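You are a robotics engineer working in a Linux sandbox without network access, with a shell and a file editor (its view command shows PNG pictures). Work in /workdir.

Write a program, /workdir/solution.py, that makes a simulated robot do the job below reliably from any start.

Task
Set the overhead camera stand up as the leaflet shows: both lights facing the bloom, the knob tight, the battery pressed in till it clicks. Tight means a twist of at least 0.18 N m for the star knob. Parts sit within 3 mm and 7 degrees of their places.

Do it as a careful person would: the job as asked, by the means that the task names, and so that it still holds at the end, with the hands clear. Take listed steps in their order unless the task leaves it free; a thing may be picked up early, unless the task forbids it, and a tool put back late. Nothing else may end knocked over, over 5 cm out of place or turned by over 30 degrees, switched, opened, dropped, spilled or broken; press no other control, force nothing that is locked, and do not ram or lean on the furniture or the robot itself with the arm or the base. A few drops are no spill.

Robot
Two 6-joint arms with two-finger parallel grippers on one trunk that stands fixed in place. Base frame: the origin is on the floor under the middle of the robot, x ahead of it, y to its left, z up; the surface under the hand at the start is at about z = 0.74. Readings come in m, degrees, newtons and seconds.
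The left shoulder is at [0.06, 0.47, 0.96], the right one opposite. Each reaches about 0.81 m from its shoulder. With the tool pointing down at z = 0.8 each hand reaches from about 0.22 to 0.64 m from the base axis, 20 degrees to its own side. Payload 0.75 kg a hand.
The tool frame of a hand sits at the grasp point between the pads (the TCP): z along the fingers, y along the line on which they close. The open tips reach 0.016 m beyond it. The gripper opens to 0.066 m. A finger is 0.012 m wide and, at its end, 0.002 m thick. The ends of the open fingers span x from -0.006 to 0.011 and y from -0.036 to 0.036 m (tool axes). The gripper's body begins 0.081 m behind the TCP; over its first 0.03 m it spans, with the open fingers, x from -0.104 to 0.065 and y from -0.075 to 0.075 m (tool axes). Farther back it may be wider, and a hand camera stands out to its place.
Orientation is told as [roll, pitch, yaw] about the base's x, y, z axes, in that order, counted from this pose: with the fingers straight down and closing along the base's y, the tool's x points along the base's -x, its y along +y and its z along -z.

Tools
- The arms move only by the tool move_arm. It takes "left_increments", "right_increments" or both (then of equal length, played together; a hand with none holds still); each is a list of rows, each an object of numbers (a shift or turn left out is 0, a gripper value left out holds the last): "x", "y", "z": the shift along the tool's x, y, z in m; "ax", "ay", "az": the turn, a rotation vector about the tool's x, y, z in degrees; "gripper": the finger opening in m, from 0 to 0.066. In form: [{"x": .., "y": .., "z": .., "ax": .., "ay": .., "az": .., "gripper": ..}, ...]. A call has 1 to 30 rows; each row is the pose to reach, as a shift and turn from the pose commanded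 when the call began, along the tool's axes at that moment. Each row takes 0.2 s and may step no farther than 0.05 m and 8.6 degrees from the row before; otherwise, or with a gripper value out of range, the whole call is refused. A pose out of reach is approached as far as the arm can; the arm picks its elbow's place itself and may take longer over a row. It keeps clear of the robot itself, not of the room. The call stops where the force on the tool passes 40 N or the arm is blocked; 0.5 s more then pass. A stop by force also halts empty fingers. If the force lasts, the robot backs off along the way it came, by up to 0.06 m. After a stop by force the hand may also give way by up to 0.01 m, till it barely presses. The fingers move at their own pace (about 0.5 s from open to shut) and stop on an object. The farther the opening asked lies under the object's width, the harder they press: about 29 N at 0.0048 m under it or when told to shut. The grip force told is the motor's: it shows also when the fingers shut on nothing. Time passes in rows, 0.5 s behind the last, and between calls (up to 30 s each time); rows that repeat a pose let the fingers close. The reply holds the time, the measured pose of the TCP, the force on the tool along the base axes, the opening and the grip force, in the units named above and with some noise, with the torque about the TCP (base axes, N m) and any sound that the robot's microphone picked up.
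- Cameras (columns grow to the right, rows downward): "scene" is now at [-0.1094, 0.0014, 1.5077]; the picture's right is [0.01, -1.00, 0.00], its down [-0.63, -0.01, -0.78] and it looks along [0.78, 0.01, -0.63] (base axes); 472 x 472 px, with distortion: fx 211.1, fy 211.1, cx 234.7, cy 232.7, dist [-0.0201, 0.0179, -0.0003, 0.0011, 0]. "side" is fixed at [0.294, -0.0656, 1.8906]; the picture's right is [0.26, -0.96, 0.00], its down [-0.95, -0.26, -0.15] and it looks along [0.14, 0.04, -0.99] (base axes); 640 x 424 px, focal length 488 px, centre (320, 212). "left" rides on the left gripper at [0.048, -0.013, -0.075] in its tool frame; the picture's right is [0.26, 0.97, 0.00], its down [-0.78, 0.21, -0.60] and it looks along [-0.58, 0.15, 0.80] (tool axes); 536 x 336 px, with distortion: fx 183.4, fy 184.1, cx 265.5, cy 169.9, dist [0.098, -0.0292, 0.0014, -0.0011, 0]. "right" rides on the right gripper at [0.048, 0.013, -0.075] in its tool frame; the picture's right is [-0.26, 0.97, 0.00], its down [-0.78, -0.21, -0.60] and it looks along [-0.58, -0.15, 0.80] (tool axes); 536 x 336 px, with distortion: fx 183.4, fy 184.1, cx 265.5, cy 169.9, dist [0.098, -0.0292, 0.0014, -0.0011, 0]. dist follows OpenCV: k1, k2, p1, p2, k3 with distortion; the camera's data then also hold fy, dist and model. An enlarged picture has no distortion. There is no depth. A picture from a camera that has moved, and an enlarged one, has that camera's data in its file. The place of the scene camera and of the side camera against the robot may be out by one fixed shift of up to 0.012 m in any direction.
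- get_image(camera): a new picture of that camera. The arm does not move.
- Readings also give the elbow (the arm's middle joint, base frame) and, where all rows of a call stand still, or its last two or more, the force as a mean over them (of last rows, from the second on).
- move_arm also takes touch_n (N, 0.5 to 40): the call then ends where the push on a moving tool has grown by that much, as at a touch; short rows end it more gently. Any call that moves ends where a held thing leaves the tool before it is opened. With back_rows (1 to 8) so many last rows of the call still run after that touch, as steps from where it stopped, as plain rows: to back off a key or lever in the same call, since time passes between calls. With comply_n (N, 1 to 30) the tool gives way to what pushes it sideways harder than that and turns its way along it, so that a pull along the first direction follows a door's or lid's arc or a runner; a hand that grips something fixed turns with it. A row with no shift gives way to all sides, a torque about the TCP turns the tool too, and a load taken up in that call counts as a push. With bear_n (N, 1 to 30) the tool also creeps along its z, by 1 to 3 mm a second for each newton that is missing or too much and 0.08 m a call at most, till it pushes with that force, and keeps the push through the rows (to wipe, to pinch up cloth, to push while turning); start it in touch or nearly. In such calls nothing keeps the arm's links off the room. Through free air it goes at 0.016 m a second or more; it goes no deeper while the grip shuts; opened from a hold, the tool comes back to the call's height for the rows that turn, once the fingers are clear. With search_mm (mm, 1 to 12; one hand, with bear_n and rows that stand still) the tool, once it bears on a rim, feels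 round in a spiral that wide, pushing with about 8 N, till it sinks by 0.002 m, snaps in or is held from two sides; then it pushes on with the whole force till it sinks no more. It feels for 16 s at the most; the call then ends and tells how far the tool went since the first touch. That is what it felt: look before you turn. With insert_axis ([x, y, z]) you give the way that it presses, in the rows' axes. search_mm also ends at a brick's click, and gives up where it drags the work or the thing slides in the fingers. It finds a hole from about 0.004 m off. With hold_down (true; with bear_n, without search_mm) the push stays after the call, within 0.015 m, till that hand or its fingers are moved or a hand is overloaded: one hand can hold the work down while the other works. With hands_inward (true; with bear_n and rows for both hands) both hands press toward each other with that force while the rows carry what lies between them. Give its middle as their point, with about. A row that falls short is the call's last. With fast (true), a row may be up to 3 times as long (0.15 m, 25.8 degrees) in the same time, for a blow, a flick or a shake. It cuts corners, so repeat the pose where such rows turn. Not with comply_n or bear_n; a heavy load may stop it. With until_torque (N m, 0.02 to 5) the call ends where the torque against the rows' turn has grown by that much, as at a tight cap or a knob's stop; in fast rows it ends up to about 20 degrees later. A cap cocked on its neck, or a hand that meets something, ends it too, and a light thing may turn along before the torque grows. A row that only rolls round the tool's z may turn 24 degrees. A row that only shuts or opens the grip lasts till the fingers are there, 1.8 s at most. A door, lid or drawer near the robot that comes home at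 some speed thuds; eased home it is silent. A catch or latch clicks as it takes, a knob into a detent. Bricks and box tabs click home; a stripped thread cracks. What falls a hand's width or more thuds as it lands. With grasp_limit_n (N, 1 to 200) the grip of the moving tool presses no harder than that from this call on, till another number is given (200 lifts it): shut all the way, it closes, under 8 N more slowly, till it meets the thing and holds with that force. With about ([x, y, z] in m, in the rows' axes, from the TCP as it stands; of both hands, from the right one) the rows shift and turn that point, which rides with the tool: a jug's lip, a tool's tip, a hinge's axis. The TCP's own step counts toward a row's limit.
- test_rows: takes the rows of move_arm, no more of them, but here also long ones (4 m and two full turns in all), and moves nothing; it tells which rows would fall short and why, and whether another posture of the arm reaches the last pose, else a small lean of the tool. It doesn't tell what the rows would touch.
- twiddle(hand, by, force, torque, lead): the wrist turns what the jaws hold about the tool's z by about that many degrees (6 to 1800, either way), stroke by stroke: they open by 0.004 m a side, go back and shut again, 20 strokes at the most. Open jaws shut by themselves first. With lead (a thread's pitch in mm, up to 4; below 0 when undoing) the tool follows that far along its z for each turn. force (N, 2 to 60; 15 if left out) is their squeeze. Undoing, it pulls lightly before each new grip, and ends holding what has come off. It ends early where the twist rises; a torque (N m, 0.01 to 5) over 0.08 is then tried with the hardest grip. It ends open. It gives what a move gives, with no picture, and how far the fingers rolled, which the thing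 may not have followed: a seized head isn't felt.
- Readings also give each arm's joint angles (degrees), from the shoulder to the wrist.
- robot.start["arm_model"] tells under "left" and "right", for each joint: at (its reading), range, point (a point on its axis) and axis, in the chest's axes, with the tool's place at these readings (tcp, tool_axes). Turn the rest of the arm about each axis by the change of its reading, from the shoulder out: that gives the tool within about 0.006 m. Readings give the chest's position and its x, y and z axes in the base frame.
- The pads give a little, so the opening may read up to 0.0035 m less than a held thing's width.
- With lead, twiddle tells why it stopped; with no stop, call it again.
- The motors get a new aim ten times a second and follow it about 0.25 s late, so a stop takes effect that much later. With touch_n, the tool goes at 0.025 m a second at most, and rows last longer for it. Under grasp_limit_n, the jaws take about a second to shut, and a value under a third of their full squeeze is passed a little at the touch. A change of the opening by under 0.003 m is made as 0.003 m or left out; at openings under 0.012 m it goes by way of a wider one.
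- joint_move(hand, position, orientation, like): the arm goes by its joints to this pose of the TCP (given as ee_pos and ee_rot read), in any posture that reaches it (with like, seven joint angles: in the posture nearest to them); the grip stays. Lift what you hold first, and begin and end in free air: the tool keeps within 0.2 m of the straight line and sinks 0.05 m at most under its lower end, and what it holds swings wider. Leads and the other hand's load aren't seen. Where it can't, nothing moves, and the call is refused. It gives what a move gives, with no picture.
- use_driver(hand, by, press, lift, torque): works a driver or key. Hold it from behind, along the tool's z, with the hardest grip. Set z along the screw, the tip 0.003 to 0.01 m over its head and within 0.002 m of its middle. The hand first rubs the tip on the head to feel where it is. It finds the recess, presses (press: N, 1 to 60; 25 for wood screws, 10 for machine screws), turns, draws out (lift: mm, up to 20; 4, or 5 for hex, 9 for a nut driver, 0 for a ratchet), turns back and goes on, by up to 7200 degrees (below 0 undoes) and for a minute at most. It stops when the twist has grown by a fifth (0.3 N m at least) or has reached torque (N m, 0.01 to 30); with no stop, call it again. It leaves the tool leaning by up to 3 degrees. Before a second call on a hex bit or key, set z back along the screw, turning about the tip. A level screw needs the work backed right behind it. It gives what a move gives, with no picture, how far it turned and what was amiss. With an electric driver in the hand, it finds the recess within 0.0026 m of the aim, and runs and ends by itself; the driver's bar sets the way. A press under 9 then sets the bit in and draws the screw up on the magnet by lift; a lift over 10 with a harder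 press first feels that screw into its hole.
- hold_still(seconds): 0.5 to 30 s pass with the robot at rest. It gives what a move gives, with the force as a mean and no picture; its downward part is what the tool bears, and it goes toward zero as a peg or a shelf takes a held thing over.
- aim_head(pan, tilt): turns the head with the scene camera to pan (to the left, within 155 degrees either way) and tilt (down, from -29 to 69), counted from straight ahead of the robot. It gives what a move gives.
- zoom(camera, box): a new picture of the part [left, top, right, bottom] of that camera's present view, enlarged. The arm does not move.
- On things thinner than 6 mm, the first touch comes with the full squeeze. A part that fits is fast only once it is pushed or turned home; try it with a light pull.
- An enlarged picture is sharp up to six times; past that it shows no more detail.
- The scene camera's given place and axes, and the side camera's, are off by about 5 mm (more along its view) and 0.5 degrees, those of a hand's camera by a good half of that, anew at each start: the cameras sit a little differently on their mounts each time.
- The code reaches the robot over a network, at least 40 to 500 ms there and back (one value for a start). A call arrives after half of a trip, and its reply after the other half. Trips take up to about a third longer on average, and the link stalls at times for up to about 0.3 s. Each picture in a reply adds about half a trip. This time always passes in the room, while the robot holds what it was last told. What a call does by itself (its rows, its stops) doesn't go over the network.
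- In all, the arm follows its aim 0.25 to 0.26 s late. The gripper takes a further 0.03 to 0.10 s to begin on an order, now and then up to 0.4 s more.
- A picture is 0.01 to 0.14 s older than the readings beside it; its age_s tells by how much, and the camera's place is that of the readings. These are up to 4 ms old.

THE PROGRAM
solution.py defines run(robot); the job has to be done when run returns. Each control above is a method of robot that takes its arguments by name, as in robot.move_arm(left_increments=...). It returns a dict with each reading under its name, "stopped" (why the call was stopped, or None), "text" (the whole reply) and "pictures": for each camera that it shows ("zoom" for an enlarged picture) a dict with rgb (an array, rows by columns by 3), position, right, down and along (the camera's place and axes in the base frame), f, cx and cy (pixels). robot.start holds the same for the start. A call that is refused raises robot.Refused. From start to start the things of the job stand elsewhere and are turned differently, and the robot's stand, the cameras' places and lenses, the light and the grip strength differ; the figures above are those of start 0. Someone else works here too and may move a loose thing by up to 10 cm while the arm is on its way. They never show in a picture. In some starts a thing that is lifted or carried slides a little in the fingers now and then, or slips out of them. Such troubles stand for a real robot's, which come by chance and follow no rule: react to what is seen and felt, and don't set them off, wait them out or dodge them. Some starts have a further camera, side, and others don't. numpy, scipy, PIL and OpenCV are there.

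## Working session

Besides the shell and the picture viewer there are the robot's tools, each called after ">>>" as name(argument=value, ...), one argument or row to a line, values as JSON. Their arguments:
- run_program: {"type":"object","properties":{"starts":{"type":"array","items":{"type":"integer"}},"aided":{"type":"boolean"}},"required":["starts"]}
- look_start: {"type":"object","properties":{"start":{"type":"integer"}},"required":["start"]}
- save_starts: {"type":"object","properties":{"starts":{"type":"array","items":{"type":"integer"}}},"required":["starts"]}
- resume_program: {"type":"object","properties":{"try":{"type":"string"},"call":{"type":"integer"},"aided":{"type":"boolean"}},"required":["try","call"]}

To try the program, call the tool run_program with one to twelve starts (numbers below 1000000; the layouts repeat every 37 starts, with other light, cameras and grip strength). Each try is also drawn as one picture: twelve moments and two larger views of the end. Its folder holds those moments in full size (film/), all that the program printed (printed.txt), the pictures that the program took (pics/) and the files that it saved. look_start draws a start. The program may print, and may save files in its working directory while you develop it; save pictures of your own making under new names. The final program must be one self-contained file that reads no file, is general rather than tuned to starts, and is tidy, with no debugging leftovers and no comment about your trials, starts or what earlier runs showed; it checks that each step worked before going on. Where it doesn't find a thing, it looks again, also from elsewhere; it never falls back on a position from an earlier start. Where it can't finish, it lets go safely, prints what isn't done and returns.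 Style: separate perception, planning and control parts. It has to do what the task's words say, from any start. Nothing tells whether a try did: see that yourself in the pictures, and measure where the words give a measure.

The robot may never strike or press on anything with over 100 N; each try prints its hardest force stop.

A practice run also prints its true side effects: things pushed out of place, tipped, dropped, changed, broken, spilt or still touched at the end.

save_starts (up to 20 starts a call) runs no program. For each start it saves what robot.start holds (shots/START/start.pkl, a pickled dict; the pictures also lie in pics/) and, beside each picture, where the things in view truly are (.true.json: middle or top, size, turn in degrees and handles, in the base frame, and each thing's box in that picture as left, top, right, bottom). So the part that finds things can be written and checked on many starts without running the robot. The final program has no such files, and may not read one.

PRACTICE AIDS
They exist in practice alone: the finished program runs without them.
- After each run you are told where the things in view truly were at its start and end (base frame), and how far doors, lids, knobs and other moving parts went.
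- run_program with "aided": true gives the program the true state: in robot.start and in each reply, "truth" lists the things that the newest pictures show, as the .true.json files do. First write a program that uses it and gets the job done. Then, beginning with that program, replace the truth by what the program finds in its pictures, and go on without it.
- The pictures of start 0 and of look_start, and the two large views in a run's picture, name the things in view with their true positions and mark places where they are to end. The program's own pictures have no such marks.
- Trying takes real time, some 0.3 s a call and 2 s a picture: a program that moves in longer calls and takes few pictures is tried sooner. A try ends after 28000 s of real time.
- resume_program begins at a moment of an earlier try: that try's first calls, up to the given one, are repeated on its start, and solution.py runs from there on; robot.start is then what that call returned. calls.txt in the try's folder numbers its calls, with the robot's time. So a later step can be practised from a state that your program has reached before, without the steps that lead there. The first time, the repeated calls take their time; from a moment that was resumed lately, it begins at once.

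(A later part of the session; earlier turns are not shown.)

```bash
cd /workdir; cat dev/trial.py dev/whole.py dev/core.py dev/sum.sh dev/lg.sh dev/show.py dev/ed.py
```

```text
"""dev wrapper: runs the src with logging hooks"""
import glob,sys,time,pickle,traceback,os,functools as _ft
sys.path.insert(0,'/workdir/dev')
for _f in sorted(glob.glob('/workdir/src/[a-z]_*.py')): exec(compile(open(_f).read(),_f,'exec'))
from mont import mont,label
from kin import short
LONG=dict(base='base',plinth='plinth',bloom='bloom',light='light',col='column',boom='boom',knob='knob',cw='counterweight',cam='camera',bat='battery',mic='microphone',B1='parts board',B2='gear board')
np.set_printoptions(precision=1,suppress=True,linewidth=220)
K6=np.array([1e3]*3+[57.3]*3)
class G: n=0; t=0; log=None; truth={}; t0=time.time(); pic=0; job=None; last=None
def L(*a):
    if G.log is None: G.log=open('log.txt','w')
    print(f'{G.n:4d} {time.time()-G.t0:4.0f}s',*a,file=G.log,flush=True)
class Rec:
    def __init__(s,robot): s.r=robot; s.start=robot.start; s.Refused=robot.Refused; s.calls=open('moves.txt','w')
    def __getattr__(s,name):
        f=getattr(s.r,name)
        def call(**k):
            try: r=f(**k)
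            except s.Refused as e: L('REFUSED',name,str(e)[:200]); raise
            G.n+=1
            for t in r.get('truth',[]):
                n=LONG.get(short.get(t['name']))
                if n: G.truth[n]=[u for u in G.truth.get(n,[]) if n=='light' and u[1]==G.n]+[(t,G.n)]
            if 'left_ee_pos' in r:
                G.last=r; h=k.get('hand') or ('left' if 'left_increments' in k else 'right')
                extra=[l for l in r['text'].split('\n') if l and not l.startswith(('stops so far','t:','left_','right_','chest','head',"left joints","right joints"))]
                if extra: L('  !',' '.join(extra)[:230])
                print(G.n,r['t'],name,h,len(k.get(h+'_increments',[])),{a:b for a,b in k.items() if a not in('left_increments','right_increments','position','orientation','like','hand')},r[h+'_ee_pos'],r[h+'_force'],r[h+'_torque'],r[h+'_finger_gap'],r[h+'_grip_force'],file=s.calls,flush=True)
            return r
        return call
def tr(thing):
    c=G.truth.get(thing.name)
    if not c or thing.pose is None: return ''
    t,n=min(c,key=lambda u:norm(thing.middle-u[0]['centre']))
    return f'[err {(thing.middle-t["centre"])*1e3} tilt {np.arccos(np.clip(thing.pose[2,2],-1,1))/DEG:.0f}/{t["tilt"]}{" old" if G.n-n>6 else ""}]'
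def draw(view,items,others=()):
    im=(255*(view.rgb/255.)**0.7).astype('u1')
    for k,(shape,pose) in enumerate(items):
        m=EdgeMatch(view,shape,pose,list(others)+items[:k]+items[k+1:],3)
        for u,v in m.pixels: cv2.circle(im,(int(round(u*16)),int(round(v*16))),11,((0,255,0),(255,0,255),(0,255,255))[k],-1,cv2.LINE_AA,4)
    return im
def save(tag,ims):
    os.makedirs('v',exist_ok=True); ims=[cv2.resize(i,(i.shape[1]*336//i.shape[0],336)) for i in ims]
    cv2.imwrite(f'v/{G.n:04d}_{tag}.jpg',label(np.hstack(ims),f'{G.n} {tag}')[...,::-1],[1,88])
def hook(owner,name,before=None,after=None):
    f=owner[name] if isinstance(owner,dict) else getattr(owner,name)
    @_ft.wraps(f)
    def g(*a,**k):
        c=before(*a,**k) if before else None; t=time.time(); r=f(*a,**k); G.dt=time.time()-t
        if after: after(r,c,*a,**k)
        return r
    if isinstance(owner,dict): owner[name]=g
    else: setattr(owner,name,g)
def _fe(r,c,views,guesses,others=(),*a,**k): G.fits=(views,r,others)
hook(globals(),'fit_edges',None,_fe)
hook(Evidence,'merit',None,lambda r,c,s,fit:G.__dict__.get('ms',[]).append((r,G.fits)))
def _r0(*a,**k): G.ms=[]
def _refit(r,c,s,views,guesses,*a,**k):
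    m,G.fits=G.ms[0]; b=max(G.ms,key=lambda e:e[0]); n=len(G.ms)
    if b[0]>m+0.15: m,G.fits=b
    G.ms=[]; r=f'{m:.2f}'+('' if r else ' FAIL')+(' REGAIN' if n>1 else '')
    _,fits,others=G.fits; th=list(guesses)
    L('   refit',sys._getframe(2).f_code.co_name,r,*[f'| {t.name} s{f.support:.2f} n{f.count} d{offset(frame(g.pose[:3,:3],apply(g.pose,t.shape.middle)),frame(f.pose[:3,:3],apply(f.pose,t.shape.middle)))*K6}' for t,f,g in zip(th,fits,guesses.values())],tr(th[0]))
    save(th[0].name.replace(' ',''),[draw(v,[(f.shape,f.pose) for f in fits],others) for v in views[:3]])
hook(Eyes,'refit',_r0,_refit)
def _fp(r,c,views,thing,bench,near=None,*a,**k):
    if near is None: G.searched=getattr(G,'searched',[])+[f'{thing.name[:4]}{r[1]:.1f}']; return
    if r[0] is None: L('   find',thing.name,'NONE'); save('none',[v.rgb for v in views]); return
    T=Thing(thing.name,r[0].pose); L('   find',thing.name,f'{r[1]:.2f} s{r[0].support:.2f} moved {(T.middle-near)*1e3} {G.dt:.1f}s',tr(T)); save('find_'+thing.name,[draw(v,[(T.shape,T.pose)]) for v in views[:3]])
hook(globals(),'find_part',None,_fp)
def _fps(r,c,view,bench,parts):
    L('survey',f'front {bench.front:.3f} wall {bench.wall:.2f}',f'base {bench["base"].pose[:2,3]*1e3} {heading(bench["base"].pose)/DEG:.0f}',[p.name for p in parts if p.pose is None],*getattr(G,'searched',[]),f'{G.dt:.0f}s'); G.searched=[]
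    im=(255*(view.rgb/255.)**0.7).astype('u1')
    for t in bench.things():
        for u,v in EdgeMatch(view,t.shape,t.pose,(),3).pixels: cv2.circle(im,(int(u),int(v)),1,(0,255,0),-1)
    os.makedirs('v',exist_ok=True); cv2.imwrite(f'v/{G.n:04d}_survey.jpg',im[...,::-1])
hook(globals(),'find_parts',None,_fps)
def _ss(r,c,s,cal,camera,slab):
    v,f,o=G.fits; f=f[0]; e=cal._error(cal.values,*cal.sightings[-1]) if len(cal.sightings)>c else None; cal._hand_out(); G.cal=cal
    G.cl=getattr(G,'cl',[])+[f'{camera[0]}{slab.name[0]}{f.support*10:.0f}'+('-' if e is None else f'/{(e**2).mean():.1f}')]
    if e is None or (e**2).mean()>6: save('cal',[draw(v[0],[(f.shape,f.pose)],o)])
hook(Eyes,'sight_slab',lambda s,cal,*a:len(cal.sightings),_ss)
def _cal(r,c,s):
    cal=G.cal; L('calibrated',r,' '.join(G.cl),'| final',' '.join(f'{(cal._error(cal.values,*x)**2).mean():.1f}' for x in cal.sightings)); G.cl=[]; cal._hand_out()
    for h in HANDS: L('   ',h,cal.values[cal.FIELDS[h]]/np.r_[[DEG]*6,[MM]*3,[DEG]*3,[MM]*3,[DEG]*2])
    L('    scene',cal.scene_error*K6,*[tr(t) for t in s.bench.slabs.values()])
hook(Worker,'calibrate',None,_cal)
def _plan(r,c,s):
    if r is None: L(' plan',s.part.name,'NONE',len(s.openings),f'{G.dt:.1f}s'); return
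    g=r.grip.tool; tl=lambda P:f'{np.arccos(min(1,-(P@g)[2,2]))/DEG:.0f}'
    L(' plan',s.part.name,'held' if s.holder else '',r.arm.hand,f'cost {r.cost:.1f} last {r.last} w{r.grip.width*1e3:.0f} tip {apply(g,FINGERTIP)*1e3} tilts {tl(r.start)}>{tl(r.end)} open {r.opening*1e3:.0f},{r.end_opening*1e3:.0f} to {r.end[:3,3]*1e3} st {len(s.stations)} chk {len(s.openings)} {G.dt:.1f}s')
hook(Transfer,'plan',None,_plan)
hook(Room,'route',None,lambda r,c,s,arm,goal:G.dt>1.5 and L('   route',r is not None and len(r),f'{G.dt:.1f}s'))
hook(Room,'lookout',None,lambda r,c,*a,**k:(G.dt>1.5 or r is None) and L('   lookout',r is not None,f'{G.dt:.1f}s'))
hook(Worker,'take_hold',None,lambda r,c,s,arm,th,g,o:L('  hold',th.name,f'gap {arm.gap*1e3:.1f}/{g.width*1e3:.0f}',offset(th.pose@g.tool,arm.pose)*K6))
hook(Worker,'drag_base',lambda s,arm,g,goal:L(' drag',arm.hand,f'w{g.width*1e3:.0f} tilt {np.arccos(-g.tool[2,2])/DEG:.0f}',offset(s.bench['base'].pose,goal)*K6),None)
def _mj(r,c,s,arm,step,*a,**k):
    p=arm.load or step.part; T=p.kind.like(step.target,p.pose); f=np.array(p.kind.foot,float)
    L('  joint',p.name,(apply(p.pose,f)-apply(T,f))@step.target[:3,:3]*1e3,offset(T,p.pose)[3:]/DEG,f'entry {p.kind.entry*1e3:.0f} gap {arm.gap*1e3:.1f}')
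hook(Eyes,'measure_joint',None,_mj)
_print=print
def print(*a,**k):
    if 'file' in k: _print(*a,**k)
    else: L('**',*a)
hook(globals(),'plan_slide',None,lambda r,c,room,fixed,*a:L(' slide',len(r),r[-1][:2,3]*1e3,f'{heading(r[-1])/DEG:.0f} awk {awkwardness(r[[0,-1]],room)} {G.dt:.0f}s'))
hook(Job,'do',lambda s,step:L('== step',step.name),None)
def dump(w,name):
    r=w.eyes.robot; w.eyes.robot=None
    for a in w.arms.values(): a.robot=None
    pickle.dump((G.n,{h:{k:v for k,v in a.__dict__.items()} for h,a in w.arms.items()},w.bench,w.eyes.lenses,w.eyes.scene_error),open(name+'.pkl','wb')); w.eyes.robot=r
    for a in w.arms.values(): a.robot=r
    L('== saved',name)
def restore(robot,path):
    G.n,arms,bench,lenses,err=pickle.load(open(path,'rb')); w=Worker.__new__(Worker); w.arms={}
    for h,d in arms.items(): a=w.arms[h]=Arm.__new__(Arm); a.clicks=0; a.__dict__.update(d); a.robot=robot
    w.bench=bench; w.room=Room(bench,w.arms); w.eyes=Eyes.__new__(Eyes); w.eyes.__dict__.update(robot=robot,arms=w.arms,bench=bench,lenses=lenses,scene_error=err)
    return w
import sys; sys.path.insert(0,'/workdir/dev')
from trial import *
RESUME=None
def run(robot):
    robot=Rec(robot)
    try: go(robot)
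    except Exception: L(traceback.format_exc(limit=-4))
def go(robot):
    if RESUME: w=restore(robot,RESUME); j=Job(w); j.calibrated=True
    else:
        w=Worker(robot); j=Job(w)
        for a in w.arms.values(): a.sync()
    j.PATIENCE=3
    if not any(s.part for s in w.bench.steps):
        if not j.persist(j.get_ready): return
        dump(w,'base')
    for i,s in enumerate(w.bench.steps):
        if s.done: continue
        if not j.persist(j.do,s): return
        dump(w,f's{i}')
    w.park()
import glob,sys
sys.path.insert(0,'/workdir/dev')
for _f in sorted(glob.glob('/workdir/src/[a-z]_*.py')): exec(compile(open(_f).read(),_f,'exec'))
import pickle
from mont import mont,label,plot
from kin import short
def draw(view,items,im=None,col=(0,255,0),others=()):
    im=(255*(view.rgb/255.)**0.7).astype('u1') if im is None else im
    for shape,pose in items:
        m=EdgeMatch(view,shape,pose,others,3)
        for u,v in m.pixels: cv2.circle(im,(int(round(u*16)),int(round(v*16))),10,col,-1,cv2.LINE_AA,4)
    return im
#!/bin/bash
# sum.sh run : one line per start with the call at which each step was saved, then the setbacks
for d in /workdir/runs/$(printf %03d $1)_start*; do
echo "${d##*_}: $(grep '== saved' $d/log.txt | awk '{printf "%s@%s ",$5,$1}') $(tail -1 $d/log.txt | awk '{print $1,$2}')"
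grep -A${2:-0} '\*\*\|  !\|Error\|REFUSED' $d/log.txt | grep -v 'torque grew\|^--' | sed -E 's/^ *([0-9]+) +[0-9]+s +/   \1 /' | cut -c1-150
done
#!/bin/bash
# lg.sh run/start from to [pattern to drop]
f=/workdir/runs/$(printf %03d ${1%/*})_start${1#*/}/log.txt
awk -v a=${2:-0} -v b=${3:-99999} '{ if ($1 ~ /^[0-9]+$/) n=$1; if (n>=a && n<=b) print }' $f | grep -vE "${4:-refit (watch|measure_joint) [-0-9.]+ \||saved|calibrated|   (left|right|scene) }" | sed -E 's/^ *([0-9]+) +[0-9]+s +/\1 /; s/  +/ /g; s/\[ /[/g; s/ \]/]/g; s/\. /.0 /g' | cut -c1-${W:-200}
import sys,glob,cv2,numpy as np
sys.path.insert(0,'/workdir/dev')
from PIL import Image
ims=[]
for a in sys.argv[1:]:
    run,ns=a.split(':')
    for n in ns.split(','):
        for f in sorted(glob.glob(f'/workdir/runs/{run.split("/")[0].zfill(3)}_start{run.split("/")[1]}/v/{int(n):04d}_*')):
            im=cv2.imread(f)[...,::-1]
            if im.shape[1]>1610: im=cv2.resize(im,(1608,im.shape[0]*1608//im.shape[1]),interpolation=cv2.INTER_AREA)
            ims.append(im)
rows=[]; 
for im in ims:
    if rows and rows[-1].shape[0]==im.shape[0] and rows[-1].shape[1]+im.shape[1]<=1610: rows[-1]=np.hstack([rows[-1],im])
    else: rows.append(im)
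W=max(r.shape[1] for r in rows)
Image.fromarray(np.vstack([np.pad(r,((0,2),(0,W-r.shape[1]),(0,0))) for r in rows])).save('/tmp/a.png')
def sub(path,old,new,end=None):
    path='/workdir/'+path; s=open(path).read()
    assert s.count(old)==1,(path,s.count(old),old)
    i=s.index(old); j=i+len(old) if end is None else (len(s) if end=='' else s.index(end,i))
    open(path,'w').write(s[:i]+new+s[j:])
```

```bash
cd /workdir; dev/sum.sh 28; dev/lg.sh 28/5 700 800
```

```text
start0: base@214 s0@257 s1@450 s2@515 s3@574 s4@634 s5@682 s6@792 s7@900 s8@956 s9@1015 s10@1066  1066 994s
   300 ** Setback: the left hand cannot reach its goal.
   831 ** Setback: the counterweight is not in its place.
   1009 ! heard: snap
start1: base@239 s0@288 s1@570 s2@669 s3@738 s4@790 s5@963 s6@1074 s7@1118 s8@1398  1491 1487s
   359 ** Setback: the left hand cannot reach its goal.
   502 ** Setback: the bloom is not in its place.
   1321 ** Setback: the camera does not go in.
   1439 ! heard: snap
   1445 ** Setback: the battery is not in its place.
   1470 ** Setback: the battery is not where it was.
   1491 ** Setback: the battery is not where it was.
start2: base@200 s0@251 s1@307 s2@361 s3@464 s4@525 s5@603 s6@713  888 854s
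   374 ** Setback: the light is not where it was.
   540 ! stopped in row 6 (left hand): the held thing left the tool; the commanded pose is now the measured one
   541 ** Setback: the left arm stopped in row 6 (left hand): the held thing left the tool; the commanded pose is now the measured one.
   760 ** Setback: the counterweight is not in its place.
   822 ** Setback: the counterweight is not in its place.
   888 ** Setback: the counterweight is not in its place.
start22: base@120 s0@169 s1@379 s2@432 s3@505 s4@558 s5@698 s6@858  1210 1078s
   258 ** Setback: the left hand cannot reach its goal.
   1089 ** Setback: the counterweight does not go in.
   1151 ** Setback: the counterweight is not in its place.
   1210 ** Setback: the counterweight is not in its place.
start5: base@132 s0@180 s1@299 s2@424 s3@489 s4@555 s5@599 s6@711  897 940s
   771 ** Setback: the counterweight is not in its place.
   834 ** Setback: the counterweight is not in its place.
   897 ** Setback: the counterweight is not in its place.
start6: base@172 s0@219 s1@262 s2@310 s3@390 s4@450 s5@502 s6@608 s7@657 s8@767 s9@844 s10@895  895 939s
   838 ! heard: snap
702 ! stopped in row 9 (left hand): the torque grew by the amount asked; the commanded pose is now the measured one
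711 == step counterweight
717 find counterweight 1.51 s0.95 moved [-3.8 -0.5 0.1] 1.1s [err [-0.9 2.0 0.6] tilt 0/0]
717 plan counterweight left cost 3.0 last True w36 tip [0.0 0.0 5.] tilts 0>2 open 50,50 to [431.4 104.9 914.] st 2 chk 18 0.2s
727 hold counterweight gap 36.4/36 [-1.1 0.4 0.2 -0.1 -0.0 -0.2]
730 refit measure_load 1.14 | counterweight s0.84 n172 d[1.5 0.7 -0.1 -0.3 -0.2 0.] [err [-2.0 2.1 1.7] tilt 0/0]
730 plan counterweight held left cost 3.0 last True w36 tip [0.6 -1.5 5.1] tilts 0>2 open 0,50 to [431.4 104.9 914.] st 2 chk 3 0.0s
737 joint counterweight [-0.0 -1.7 38.5] [0.9 -1.2 -0.] entry 16 gap 36.4
741 joint counterweight [-0.9 1.3 18.6] [0.4 0.3 0.] entry 16 gap 36.4
750 joint counterweight [-1.5 1.6 14.7] [0.7 -0.3 0.] entry 16 gap 36.4
764 joint counterweight [-0.8 1.2 1.9] [0.6 0.5 0.] entry 16 gap 36.4
771 joint counterweight [2.3 4.0 -3.1] [-0.3 -1.2 0.] entry 16 gap 50.4
771 ** Setback: the counterweight is not in its place.
790 survey front 0.254 wall -0.74 base [383.7 -5.] -23 [] 0s
790 == step counterweight
796 find counterweight 0.44 s0.90 moved [-0.2 -0.1 -0.3] 0.3s [err [-0.0 2.4 1.2] tilt 2/1]
796 plan counterweight left cost 3.5 last True w36 tip [0.0 0.0 8.5] tilts 2>0 open 50,50 to [429.6 107.7 915.7] st 2 chk 586 5.8s
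```

```bash
cd /workdir; dev/lg.sh 28/6 0 1200 | cut -c1-170
```

```text
16 survey front 0.250 wall -0.64 base [549.9 43.8] 102 [] boom1.5 plin1.8 bloo1.7 knob1.1 colu0.6 coun1.3 came1.3 batt1.4 ligh0.9 ligh0.9 micr1.1 30s
93 survey front 0.254 wall -0.64 base [554.4 51.1] 102 [] plin1.8 knob1.1 colu0.6 came1.4 batt1.4 ligh0.9 ligh0.9 micr1.1 10s
93 slide 21 [384.4 -8.9] -18 awk [369.8 1.1] 5s
93 drag left w35 tilt 15 [-90.0 40.0 0.0 0.0 0.0 -50.]
100 hold base gap 34.4/35 [-0.2 -1.3 0.4 -0.1 0.2 0.2]
120 survey front 0.254 wall -0.64 base [465.0 93.2] 51 [] colu0.6 1s
120 slide 12 [385.0 -6.8] -19 awk [205.4 1.] 3s
120 drag left w35 tilt 0 [-50.0 -40.0 0.0 0.0 0.0 -50.]
126 hold base gap 34.4/35 [0.5 0.1 -0.6 -0.1 -0.0 -0.1]
146 survey front 0.254 wall -0.64 base [402.3 57.5] -6 [] colu0.6 1s
146 slide 7 [392.3 7.5] -26 awk [29.9 1.1] 3s
146 drag left w35 tilt 0 [-10.0 -50.0 0.0 0.0 0.0 -20.]
152 hold base gap 34.4/35 [0.1 -0.2 0.5 -0.3 0.0 0.1]
172 survey front 0.254 wall -0.64 base [391.5 20.8] -29 [] colu0.6 ligh0.9 3s
172 slide 1 [391.5 20.8] -29 awk [1.7 1.7] 4s
172 == step plinth
181 find bloom 1.55 s0.77 moved [-1.2 5.1 1.1] 1.4s [err [-2.0 -1.4 1.] tilt 1/0]
181 find plinth 1.65 s0.97 moved [0.1 -0.1 0.4] 0.9s [err [-2.1 -0.9 0.6] tilt 0/0]
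181 plan plinth left cost 3.1 last True w56 tip [0.0 -0.8 5.1] tilts 7>8 open 66,66 to [372.2 -14.2 750.] st 2 chk 2 0.1s
187 hold plinth gap 51.1/56 [-0.9 -0.3 -0.9 0.3 -0.0 0.1]
190 refit measure_load 1.32 | plinth s0.92 n174 d[1.0 0.4 0.5 -0.3 0.1 0.1] [err [-1.5 -0.6 0.3] tilt 0/0]
190 plan plinth held left cost 3.2 last True w51 tip [0.6 -1.6 4.6] tilts 7>7 open 0,65 to [372.2 -14.2 750.] st 2 chk 9 0.1s
198 joint plinth [-0.5 1.8 29.3] [0.6 0.5 0.] entry 6 gap 51.1
202 joint plinth [-1.8 2.4 7.3] [0.4 0.5 0.] entry 6 gap 51.1
212 joint plinth [-0.7 0.5 0.5] [-0.1 0.3 -0.] entry 6 gap 51.1
219 joint plinth [-0.2 0.0 0.4] [0.2 0.3 0.] entry 6 gap 65.2
219 == step bloom
226 find bloom 1.51 s0.65 moved [-0.1 0.2 0.1] 1.3s [err [-2.1 -1.3 1.1] tilt 0/0]
226 plan bloom left cost 3.2 last True w44 tip [0.0 1.6 30.2] tilts 15>15 open 58,58 to [371.8 -12.8 758.5] st 2 chk 2 0.0s
232 hold bloom gap 44.1/44 [-0.7 0.3 -0.3 0.1 0.2 -0.5]
235 refit measure_load 1.23 | bloom s0.90 n131 d[0.8 0.2 0.4 0.4 -3.1 -0.] [err [-2.7 -1.6 3.] tilt 3/0]
235 plan bloom held left cost 3.1 last True w44 tip [-0.2 1.9 30.] tilts 15>18 open 0,58 to [371.8 -12.8 758.5] st 2 chk 2 0.0s
243 joint bloom [-0.2 2.0 34.] [0.8 -2.7 -0.] entry 13 gap 44.1
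248 joint bloom [0.2 1.4 18.3] [-0.1 0.4 0.] entry 13 gap 44.1
255 joint bloom [-1.6 1.0 3.9] [0.5 0.0 0.] entry 13 gap 43.5
262 joint bloom [-0.0 0.0 0.9] [0.5 -0.0 0.] entry 13 gap 58.3
262 == step light
271 find light 1.07 s0.90 moved [-0.8 0.5 0.5] 1.7s [err [0.2 -2.5 0.1] tilt 90/90]
271 plan light right cost 4.6 last True w46 tip [-1.2 0.0 65.1] tilts 37>53 open 60,60 to [455.7 -59.8 753.2] st 2 chk 9 0.1s
277 hold light gap 44.8/46 [0.7 0.0 0.8 -0.1 -0.2 -0.1]
280 refit measure_load 0.96 | light s0.83 n670 d[-0.4 -0.4 -0.0 0.1 0.1 0.2] [err [-0.2 -3.5 0.6] tilt 90/90]
280 plan light held right cost 3.6 last True w45 tip [-1.2 -0.0 65.7] tilts 37>53 open 0,59 to [455.7 -59.8 753.2] st 2 chk 2 0.0s
288 joint light [2.9 1.7 35.2] [-0.3 0.7 0.1] entry 14 gap 44.8
292 joint light [0.0 2.3 16.1] [-0.3 0.2 0.] entry 14 gap 44.8
303 joint light [0.8 0.5 2.8] [0.5 0.5 -0.2] entry 14 gap 44.8
310 joint light [0.3 -0.2 0.5] [0.2 0.2 -0.3] entry 14 gap 58.7
310 == step light
318 find light 1.11 s0.90 moved [2.0 -1.8 -3.7] 1.2s [err [0.9 -2.1 -1.1] tilt 90/90]
318 plan light right cost 8.6 last False w46 tip [-1.4 0.0 66.4] tilts 15>15 open 60,60 to [426.5 -520.7 748.] st 576 chk 98 1.1s
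324 hold light gap 44.8/46 [2.7 -0.3 0.5 0.0 -0.6 0.]
327 refit measure_load 0.72 | light s0.80 n568 d[-0.5 -0.1 -0.6 0.3 -0.3 0.4] [err [0.7 -2.8 -0.9] tilt 89/90]
327 plan light held right cost 8.1 last False w45 tip [-0.9 -0.0 66.8] tilts 15>15 open 0,59 to [426.5 -520.7 748.] st 576 chk 91 1.1s
330 refit measure_load 0.76 | light s0.82 n514 d[-0.1 -0.0 0.2 -0.4 0.5 -0.] [err [0.2 -2.8 -0.8] tilt 90/91]
341 find light 1.16 s0.90 moved [0.7 0.0 -1.4] 2.2s [err [0.7 -3.0 -1.4] tilt 90/90]
341 plan light right cost 5.0 last True w46 tip [-1.2 0.0 65.1] tilts 37>52 open 60,60 to [286.9 32.2 752.6] st 2 chk 15 0.1s
347 hold light gap 44.8/46 [-0.2 0.0 -0.7 0.0 0.1 -0.1]
350 refit measure_load 0.85 | light s0.86 n610 d[-0.2 -0.7 1.0 -0.2 -0.1 0.3] [err [0.3 -2.6 -0.9] tilt 90/90]
350 plan light held right cost 3.7 last True w45 tip [-2.2 -0.1 65.8] tilts 37>53 open 0,59 to [286.9 32.2 752.6] st 2 chk 2 0.0s
358 joint light [-1.1 -1.8 38.7] [-0.6 -0.6 0.4] entry 14 gap 44.8
362 joint light [-0.7 -2.4 18.] [-0.3 0.4 0.5] entry 14 gap 44.8
376 joint light [-2.5 -0.0 14.5] [0.2 0.5 -0.] entry 14 gap 44.8
383 joint light [0.5 -0.5 1.1] [-0.6 -0.6 0.] entry 14 gap 44.8
390 joint light [0.1 0.6 0.2] [-0.1 -0.6 0.1] entry 14 gap 58.7
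390 == step column
399 find column 0.71 s0.79 moved [0.1 0.2 0.1] 1.1s [err [-2.1 -0.6 0.8] tilt 0/0]
399 plan column left cost 3.7 last True w20 tip [0.0 3.7 55.2] tilts 37>37 open 34,34 to [422.7 77.6 750.9] st 2 chk 2 0.0s
405 hold column gap 19.4/20 [0.4 0.2 -0.2 -0.1 -0.1 0.3]
408 refit measure_load 0.37 | column s0.81 n377 d[0.9 -2.0 0.7 -0.7 0.2 0.4] [err [-2.7 -0.1 0.8] tilt 1/0]
408 plan column held left cost 3.3 last True w19 tip [0.6 1.2 54.4] tilts 36>37 open 0,33 to [422.7 77.6 750.9] st 2 chk 2 0.0s
415 joint column [0.5 2.4 58.8] [0.2 0.0 0.5] entry 35 gap 19.4
419 joint column [-0.9 2.3 39.7] [0.3 0.0 -0.] entry 35 gap 19.4
442 refit measure_joint 0.16 REGAIN | column s0.89 n137 d[0.0 0.5 -0.0 -1.7 0.3 0.6] | base s0.84 n632 d[-0.2 -0.1 -0.0 -0.0 0.0 0.] [err [-1.6 -2.9 1.] tilt 2/2]
442 joint column [-0.3 -0.3 25.6] [-1.5 0.2 0.3] entry 35 gap 19.4
450 refit measure_joint 0.11 REGAIN | column s0.89 n107 d[-0.4 0.8 -0.1 0.6 -0.4 1.2] | base s0.82 n638 d[-0.0 -0.3 -0.0 -0.0 -0.0 0.] [err [-1.9 -2.9 1.1] tilt 0/0]
450 joint column [0.3 0.0 0.6] [0.2 -0.4 1.3] entry 35 gap 33.3
450 == step boom
457 find boom 1.26 s0.94 moved [-4.2 3.3 1.7] 1.6s [err [-3.0 -0.8 -0.3] tilt 14/14]
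457 plan boom left cost 3.1 last True w48 tip [0.0 18.7 2.] tilts 18>8 open 62,62 to [408.2 51.4 900.5] st 2 chk 2 0.0s
464 hold boom gap 47.3/48 [0.3 -0.1 -0.0 0.1 0.2 -0.2]
467 refit measure_load 1.21 | boom s0.92 n562 d[-0.7 0.3 -0.3 0.1 -0.2 -0.1] [err [-2.7 -0.8 -0.5] tilt 14/13]
467 plan boom held left cost 3.0 last True w47 tip [-0.7 18.3 2.3] tilts 18>8 open 0,61 to [408.2 51.4 900.5] st 2 chk 2 0.0s
476 joint boom [-0.6 -1.7 35.4] [1.0 0.6 1.2] entry 11 gap 47.3
480 joint boom [-2.3 1.7 16.8] [-0.1 0.2 0.2] entry 11 gap 47.3
494 joint boom [-1.4 -0.4 0.7] [0.2 0.6 0.1] entry 11 gap 47.3
502 joint boom [-0.3 -1.1 1.7] [4.4 -1.5 0.1] entry 11 gap 61.4
502 == step knob
511 find knob 1.01 s0.82 moved [-0.7 -0.8 1.2] 1.4s [err [-1.0 -0.4 1.5] tilt 1/0]
511 plan knob left cost 3.2 last True w30 tip [-3.0 0.0 15.] tilts 1>1 open 44,44 to [421.3 77.6 912.4] st 2 chk 2 0.0s
517 hold knob gap 30.6/30 [0.2 -0.5 -0.7 -0.2 -0.0 -0.3]
520 refit measure_load 0.68 | knob s0.78 n261 d[0.5 0.2 -0.1 -0.3 0.2 0.9] [err [-2.6 -0.8 1.9] tilt 2/1]
520 plan knob held left cost 3.2 last True w31 tip [-3.4 -0.4 15.1] tilts 2>1 open 0,45 to [421.3 77.6 912.4] st 2 chk 2 0.0s
529 joint knob [-0.0 3.4 37.6] [-0.8 0.4 0.8] entry 13 gap 30.6
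533 joint knob [0.9 0.7 17.4] [-0.1 0.6 0.1] entry 13 gap 30.6
541 joint knob [-0.5 1.0 6.8] [0.8 0.7 0.5] entry 13 gap 30.6
552 joint knob [-0.8 -0.6 7.4] [-0.6 1.6 -4.8] entry 13 gap 44.5
597 ! stopped in row 8 (left hand): the torque grew by the amount asked; the commanded pose is now the measured one
608 == step counterweight
614 find counterweight 1.32 s0.92 moved [-2.9 7.0 3.5] 0.6s [err [-2.2 -0.3 1.3] tilt 90/90]
614 plan counterweight left cost 4.3 last True w36 tip [0.0 -4.6 8.1] tilts 22>66 open 50,50 to [448.9 124.2 915.] st 2 chk 428 4.6s
620 hold counterweight gap 33.8/36 [1.3 1.1 -0.8 0.2 -0.1 -0.1]
623 refit measure_load 1.02 | counterweight s0.92 n147 d[0.5 0.5 1.0 -0.4 -0.1 0.] [err [-2.3 0.5 1.8] tilt 89/91]
623 plan counterweight held left cost 4.0 last True w34 tip [0.5 -5.7 8.6] tilts 21>66 open 0,48 to [448.9 124.2 915.] st 2 chk 13 0.1s
631 joint counterweight [0.7 0.1 40.3] [2.1 -1.5 -0.] entry 16 gap 33.8
635 joint counterweight [0.0 1.7 18.5] [0.8 -0.3 -0.] entry 16 gap 33.8
649 joint counterweight [-0.9 1.4 0.3] [1.8 0.5 0.] entry 16 gap 33.8
657 joint counterweight [-0.2 2.5 -0.4] [-0.4 0.5 0.] entry 16 gap 47.9
657 == step camera
668 find battery 1.47 s0.90 moved [-0.7 0.3 -1.6] 1.0s [err [-0.6 -2.5 -1.] tilt 90/90]
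668 find camera 1.02 s0.92 moved [-1.0 0.6 -0.4] 1.4s [err [-0.5 -2.7 0.3] tilt 0/0]
668 plan camera right cost 3.4 last True w36 tip [0.0 0.0 24.] tilts 0>0 open 50,50 to [370.8 -13.0 899.3] st 2 chk 6 0.0s
675 hold camera gap 35.3/36 [0.0 -0.8 -0.9 0.1 0.1 0.1]
678 refit measure_load 0.97 | camera s0.94 n298 d[0.2 0.1 0.8 -0.4 -0.4 -0.2] [err [-0.3 -2.6 0.1] tilt 1/0]
678 plan camera held right cost 3.4 last True w35 tip [-0.2 -0.1 23.2] tilts 1>1 open 0,49 to [370.8 -13.0 899.3] st 2 chk 2 0.0s
686 joint camera [-2.8 -3.3 37.4] [0.8 -0.1 0.2] entry 14 gap 35.3
690 joint camera [-1.3 -2.3 15.9] [-0.7 0.2 0.1] entry 14 gap 35.3
704 joint camera [0.8 -6.1 -1.3] [-1.7 1.6 0.5] entry 14 gap 35.3
718 joint camera [0.5 -3.2 0.6] [-1.8 0.6 -0.] entry 14 gap 35.3
730 joint camera [0.1 -3.2 0.6] [-1.8 1.2 0.] entry 14 gap 35.3
736 joint camera [-1.5 0.8 26.5] [0.7 -0.7 -0.1] entry 14 gap 35.3
750 joint camera [0.6 -2.8 -0.3] [-1.2 0.9 0.3] entry 14 gap 35.3
759 joint camera [0.3 -0.6 0.8] [-1.3 0.6 -0.1] entry 14 gap 35.3
767 joint camera [0.1 -0.1 -0.1] [0.2 0.0 0.2] entry 14 gap 49.4
767 == step battery
774 find battery 1.48 s0.91 moved [-0.1 0.1 0.1] 0.9s [err [-0.7 -2.4 -0.9] tilt 89/90]
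774 plan battery right cost 9.6 last False w28 tip [0.0 -1.5 18.2] tilts 8>8 open 42,42 to [583.4 -397.2 747.] st 770 chk 752 12.6s
783 hold battery gap 27.0/28 [0.3 0.3 -0.3 -0.1 -0.2 0.1]
786 refit measure_load 0.83 | battery s0.80 n223 d[-1.9 -1.3 2.1 -3.7 7.8 -0.] [err [0.4 -2.6 -1.4] tilt 89/91]
786 plan battery held right cost 9.1 last False w27 tip [0.1 -4.0 15.6] tilts 2>2 open 0,41 to [583.4 -397.2 747.] st 770 chk 554 11.1s
789 refit measure_load 0.86 | battery s0.77 n270 d[-0.1 -0.0 0.2 -0.4 0.6 -0.2] [err [-0.1 -2.0 -1.6] tilt 90/92]
801 find battery 1.43 s0.92 moved [-2.3 0.5 -1.5] 1.1s [err [0.7 -2.5 -1.5] tilt 89/90]
801 plan battery right cost 5.8 last True w28 tip [0.0 1.1 23.9] tilts 44>45 open 42,42 to [370.4 -15.1 928.9] st 2 chk 17 0.2s
808 hold battery gap 27.2/28 [-1.4 0.3 0.0 0.3 0.1 0.2]
811 refit measure_load 1.17 | battery s0.89 n252 d[1.5 0.1 1.0 -0.8 -0.2 -2.] [err [0.4 -2.4 -1.] tilt 88/90]
811 plan battery held right cost 3.7 last True w27 tip [0.4 2.2 25.2] tilts 43>45 open 0,41 to [370.4 -15.1 928.9] st 2 chk 2 0.0s
819 joint battery [-2.0 -2.2 42.4] [-1.9 0.8 1.6] entry 16 gap 27.0
823 joint battery [-0.3 -1.3 19.7] [-0.4 0.7 -0.1] entry 16 gap 27.0
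836 joint battery [0.0 0.3 6.4] [-1.0 0.4 -0.] entry 16 gap 27.0
838 ! heard: snap
844 joint battery [-0.0 0.3 0.2] [0.3 0.4 -0.4] entry 16 gap 41.0
844 == step microphone
851 find microphone 1.06 s0.80 moved [-1.3 0.2 -0.9] 1.0s [err [-0.3 -2.5 -0.1] tilt 91/91]
851 plan microphone right cost 4.8 last True w21 tip [0.0 -1.2 41.1] tilts 39>52 open 29,35 to [396.3 31.2 902.9] st 2 chk 171 1.7s
859 hold microphone gap 19.4/21 [-0.4 -0.1 0.8 -0.0 0.1 -0.1]
862 refit measure_load 1.06 | microphone s0.80 n273 d[0.4 -0.3 0.3 0.1 0.9 -0.7] [err [-0.5 -2.6 -1.9] tilt 94/91]
862 plan microphone held right cost 3.7 last True w19 tip [0.4 -1.4 40.7] tilts 41>53 open 0,33 to [396.3 31.2 902.9] st 2 chk 8 0.2s
870 joint microphone [-6.1 3.2 35.3] [-0.4 -1.1 -0.] entry 10 gap 19.4
874 joint microphone [-3.3 -2.9 14.8] [-1.0 -1.0 -0.] entry 10 gap 19.4
888 refit measure_joint 0.13 REGAIN | microphone s0.75 n167 d[1.1 -0.4 -1.1 -0.8 -1.1 0.] | boom s0.83 n300 d[-0.6 -0.6 0.1 0.1 -0.1 -0.3] [err [0.8 -3.9 1.5] tilt 2/1]
888 joint microphone [1.2 -0.1 -0.7] [-1.0 -0.8 -0.] entry 10 gap 19.4
895 joint microphone [1.0 0.7 -1.5] [0.7 -0.2 0.] entry 10 gap 33.3
```

```bash
cd /workdir; dev/lg.sh 28/0 257 450 'refit watch|saved' | cut -c1-210; echo; dev/lg.sh 28/22 169 379 'refit watch|saved|refit measure_joint' | cut -c1-170
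```

```text
257 refit measure_joint 0.85 | plinth s0.94 n302 d[0.3 -0.9 -1.0 0.1 -0.4 0.] | base s0.81 n597 d[0.1 0.0 -0.0 -0.0 0.0 0.] [err [1.7 2.1 1.9] tilt 0/0]
257 joint plinth [-0.7 -1.0 -0.] [0.2 -0.3 0.] entry 6 gap 65.9
257 == step bloom
267 find boom 0.88 s0.94 moved [-3.0 -6.0 -2.1] 1.2s [err [-1.0 3.9 0.] tilt 0/0]
267 find bloom 1.69 s0.88 moved [-4.4 -5.8 1.6] 1.2s [err [-0.7 3.5 1.6] tilt 0/0]
267 plan bloom left cost 3.2 last True w44 tip [0.0 1.6 30.2] tilts 15>15 open 58,58 to [395.7 -38.9 758.9] st 2 chk 2 0.0s
274 hold bloom gap 43.2/44 [-0.3 -0.3 -1.0 0.0 -0.1 0.5]
277 refit measure_load 1.20 | bloom s0.83 n144 d[-0.4 -0.1 0.1 -0.8 0.1 0.1] [err [-0.4 3.8 2.5] tilt 3/0]
277 plan bloom held left cost 3.0 last True w43 tip [-0.4 1.5 30.] tilts 17>14 open 0,57 to [395.7 -38.9 758.9] st 2 chk 2 0.0s
284 refit measure_joint 0.95 | bloom s0.77 n290 d[0.1 -0.9 -2.0 -0.5 0.2 0.1] | plinth s0.94 n470 d[0.1 0.0 -0.1 -0.1 0.1 -0.] [err [2.3 2.2 1.8] tilt 1/3]
284 joint bloom [0.7 -3.1 34.5] [-0.5 -0.1 -0.] entry 13 gap 43.2
289 refit measure_joint 0.78 | bloom s0.79 n164 d[0.2 -0.3 -0.1 0.2 -0.3 -0.] | plinth s0.88 n271 d[0.0 -0.0 0.1 0.1 0.1 0.] [err [2.3 2.3 2.6] tilt 1/4]
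289 joint bloom [-2.7 0.7 15.3] [0.5 0.1 0.] entry 13 gap 43.2
300 refit measure_joint 0.77 REGAIN | bloom s0.79 n135 d[3.4 -4.5 5.9 -14.6 -8.7 1.4] | plinth s0.94 n194 d[-0.0 0.2 -0.3 0.1 0.1 0.] [err [4.5 0.6 1.1] tilt 16/8]
300 joint bloom [5.3 -3.8 7.9] [-13.5 -8.2 -0.1] entry 13 gap 42.6
300 ** Setback: the left hand cannot reach its goal.
300 plan bloom held left cost 3.8 last True w43 tip [-0.1 -4.2 27.6] tilts 13>49 open 0,57 to [564.2 554.1 741.] st 209 chk 100 1.4s
304 refit measure_load 0.79 | bloom s0.81 n147 d[-2.3 2.4 -0.5 3.4 2.3 -0.9] [err [-1.3 4.9 1.4] tilt 47/44]
327 survey front 0.302 wall -0.68 base [407.5 0.4] -16 [] 1s
327 == step bloom
334 find bloom 1.35 s0.85 moved [-1.1 0.3 0.4] 0.9s [err [-2.1 5.3 0.1] tilt 53/53]
334 plan bloom left cost 3.3 last True w44 tip [0.0 2.3 30.5] tilts 32>22 open 58,58 to [395.8 -38.7 758.6] st 2 chk 2 0.0s
343 hold bloom gap 44.5/44 [2.7 -0.1 2.0 0.0 -0.7 0.]
346 refit measure_load 0.91 | bloom s0.80 n158 d[0.7 0.3 -0.8 -0.1 -0.0 0.2] [err [-2.6 5.0 4.1] tilt 53/53]
346 plan bloom held left cost 3.1 last True w44 tip [-0.5 1.6 31.1] tilts 32>22 open 0,58 to [395.8 -38.7 758.6] st 2 chk 2 0.0s
354 refit measure_joint 0.87 | bloom s0.72 n293 d[1.3 -2.2 -3.2 -1.4 -1.5 0.] | plinth s0.93 n575 d[0.9 -0.7 0.7 -0.2 -0.2 -0.] [err [2.4 2.7 1.6] tilt 2/2]
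354 joint bloom [1.0 -2.0 31.9] [-1.0 -1.1 -0.] entry 13 gap 44.5
359 refit measure_joint 0.82 | bloom s0.78 n168 d[-0.2 0.2 0.2 1.6 0.8 -0.] | plinth s0.94 n336 d[-0.1 0.2 -0.2 0.0 0.1 0.] [err [1.9 2.6 1.4] tilt 2/3]
359 joint bloom [-0.7 -0.7 16.9] [1.6 0.7 0.] entry 13 gap 44.5
371 refit measure_joint 0.89 | bloom s0.75 n144 d[0.3 -0.7 0.2 -1.2 -0.7 0.] | plinth s0.90 n283 d[-0.1 -0.2 -0.1 -0.0 0.0 0.] [err [0.8 4.3 1.5] tilt 0/5]
371 joint bloom [-2.2 2.1 1.] [-0.3 -0.1 -0.] entry 13 gap 44.5
385 refit measure_joint 0.82 | bloom s0.79 n163 d[0.1 -0.7 2.1 -2.1 -0.4 0.] | plinth s0.94 n241 d[-0.1 -0.1 -0.4 0.4 -0.5 0.] [err [2.5 3.1 1.4] tilt 2/2]
385 joint bloom [1.3 -3.0 13.4] [-2.7 0.2 -0.] entry 13 gap 44.5
419 refit measure_joint 0.66 | bloom s0.67 n150 d[-0.1 -0.2 3.0 -0.9 -0.0 -0.] | plinth s0.95 n219 d[0.1 0.3 -0.4 0.2 -0.1 0.] [err [2.1 3.4 -0.4] tilt 1/4]
419 joint bloom [0.1 -0.4 11.9] [-1.1 0.1 -0.] entry 13 gap 44.2
420 route False 1.7s
420 lookout True 2.0s
424 refit measure_joint 0.95 | bloom s0.70 n134 d[0.7 -1.3 1.2 -4.1 -2.4 -0.1] | plinth s0.94 n225 d[0.2 0.2 0.3 -0.4 0.4 -0.] [err [2.8 2.4 0.6] tilt 4/4]
424 joint bloom [1.1 -2.5 14.7] [-3.3 -2.5 -0.] entry 13 gap 44.2
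442 refit measure_joint 0.96 | bloom s0.75 n133 d[0.3 -0.5 1.0 -2.7 -1.6 -0.] | plinth s0.93 n177 d[-0.3 0.3 -0.2 -0.1 0.1 0.] [err [2.0 2.3 2.1] tilt 2/3]
442 joint bloom [0.1 0.4 1.3] [-1.9 -1.3 -0.] entry 13 gap 44.2
450 refit measure_joint 1.36 | bloom s0.86 n201 d[-0.2 0.0 1.3 -0.7 -0.2 -0.] | plinth s0.91 n198 d[0.2 -0.3 0.0 -0.1 0.2 -0.] [err [1.5 2.9 1.9] tilt 1/0]
450 joint bloom [0.2 -0.1 1.1] [-0.4 -0.4 -0.] entry 13 gap 58.9
450 == step light

169 joint plinth [0.6 -0.7 0.4] [0.3 -0.2 0.] entry 6 gap 66.0
169 == step bloom
179 find knob 0.90 s0.79 moved [-2.9 -3.6 -0.2] 1.4s [err [-0.8 0.8 1.7] tilt 1/0]
179 find bloom 1.57 s0.70 moved [-3.2 -3.1 1.4] 1.1s [err [-0.9 0.8 1.2] tilt 1/0]
179 plan bloom left cost 3.1 last True w44 tip [0.0 -0.8 30.1] tilts 7>7 open 58,58 to [369.7 -39.4 759.1] st 2 chk 2 0.0s
186 hold bloom gap 44.4/44 [0.1 0.9 -1.4 -0.0 -0.1 -0.2]
189 refit measure_load 1.10 | bloom s0.94 n119 d[-0.8 -0.7 0.7 1.9 -1.6 -0.1] [err [-1.4 0.0 2.9] tilt 4/1]
189 plan bloom held left cost 3.4 last True w44 tip [-0.2 -2.0 29.3] tilts 9>5 open 0,58 to [369.7 -39.4 759.1] st 2 chk 2 0.0s
197 joint bloom [-0.9 -1.4 35.8] [-0.1 0.5 0.] entry 13 gap 44.4
203 joint bloom [-3.3 3.6 15.8] [2.6 0.5 0.] entry 13 gap 44.4
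217 joint bloom [-2.6 2.0 1.9] [-0.2 -0.1 -0.] entry 13 gap 44.4
244 joint bloom [-3.4 2.7 1.] [0.7 0.4 -0.] entry 13 gap 44.2
258 joint bloom [2.5 -2.4 14.] [-8.5 -4.5 -0.] entry 13 gap 43.7
258 ** Setback: the left hand cannot reach its goal.
258 plan bloom held left cost 3.8 last True w44 tip [-0.7 1.9 23.3] tilts 5>46 open 0,58 to [669.2 224.1 741.] st 209 chk 46 1.2s
262 refit measure_load 0.75 | bloom s0.86 n131 d[-1.2 2.4 0.6 0.4 0.2 0.] [err [-2.5 1.8 2.8] tilt 51/48]
282 survey front 0.250 wall -0.74 base [383.2 -0.9] -20 [] 1s
282 == step bloom
288 find bloom 1.46 s0.89 moved [-3.2 -0.1 1.] 0.8s [err [-2.2 1.9 0.7] tilt 50/53]
288 plan bloom left cost 3.4 last True w44 tip [0.0 -1.6 30.2] tilts 35>15 open 58,58 to [369.8 -40.0 758.8] st 2 chk 6 0.1s
295 hold bloom gap 43.2/44 [1.1 -0.1 -0.4 0.2 -0.2 0.3]
298 refit measure_load 0.86 | bloom s0.78 n145 d[1.0 -1.8 1.1 -4.0 -2.6 0.2] [err [-2.7 3.5 1.5] tilt 54/53]
298 plan bloom held left cost 3.1 last True w43 tip [-0.1 -3.1 31.3] tilts 35>20 open 0,57 to [369.8 -40.0 758.8] st 2 chk 2 0.0s
306 joint bloom [-3.0 -1.6 31.3] [-4.6 -0.1 -0.] entry 13 gap 43.2
312 joint bloom [-3.3 1.4 19.6] [4.2 1.1 0.] entry 13 gap 43.2
325 joint bloom [-3.0 1.2 1.7] [-1.3 -0.2 -0.] entry 13 gap 43.2
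333 joint bloom [-2.9 1.0 2.2] [-1.4 -0.3 -0.] entry 13 gap 43.2
341 joint bloom [-1.8 0.0 11.6] [-1.6 -0.5 -0.] entry 13 gap 43.0
347 joint bloom [-0.5 -3.5 17.9] [-5.0 -3.1 -0.] entry 13 gap 43.0
371 joint bloom [-1.9 0.9 1.5] [-2.0 -0.8 -0.] entry 13 gap 42.7
379 joint bloom [0.0 -0.1 0.6] [0.0 -0.3 -0.] entry 13 gap 57.4
379 == step light
```

```bash
cd /workdir; python3 dev/show.py 28/22:203,217,244 28/0:289,300
```

```text
(no output)
```

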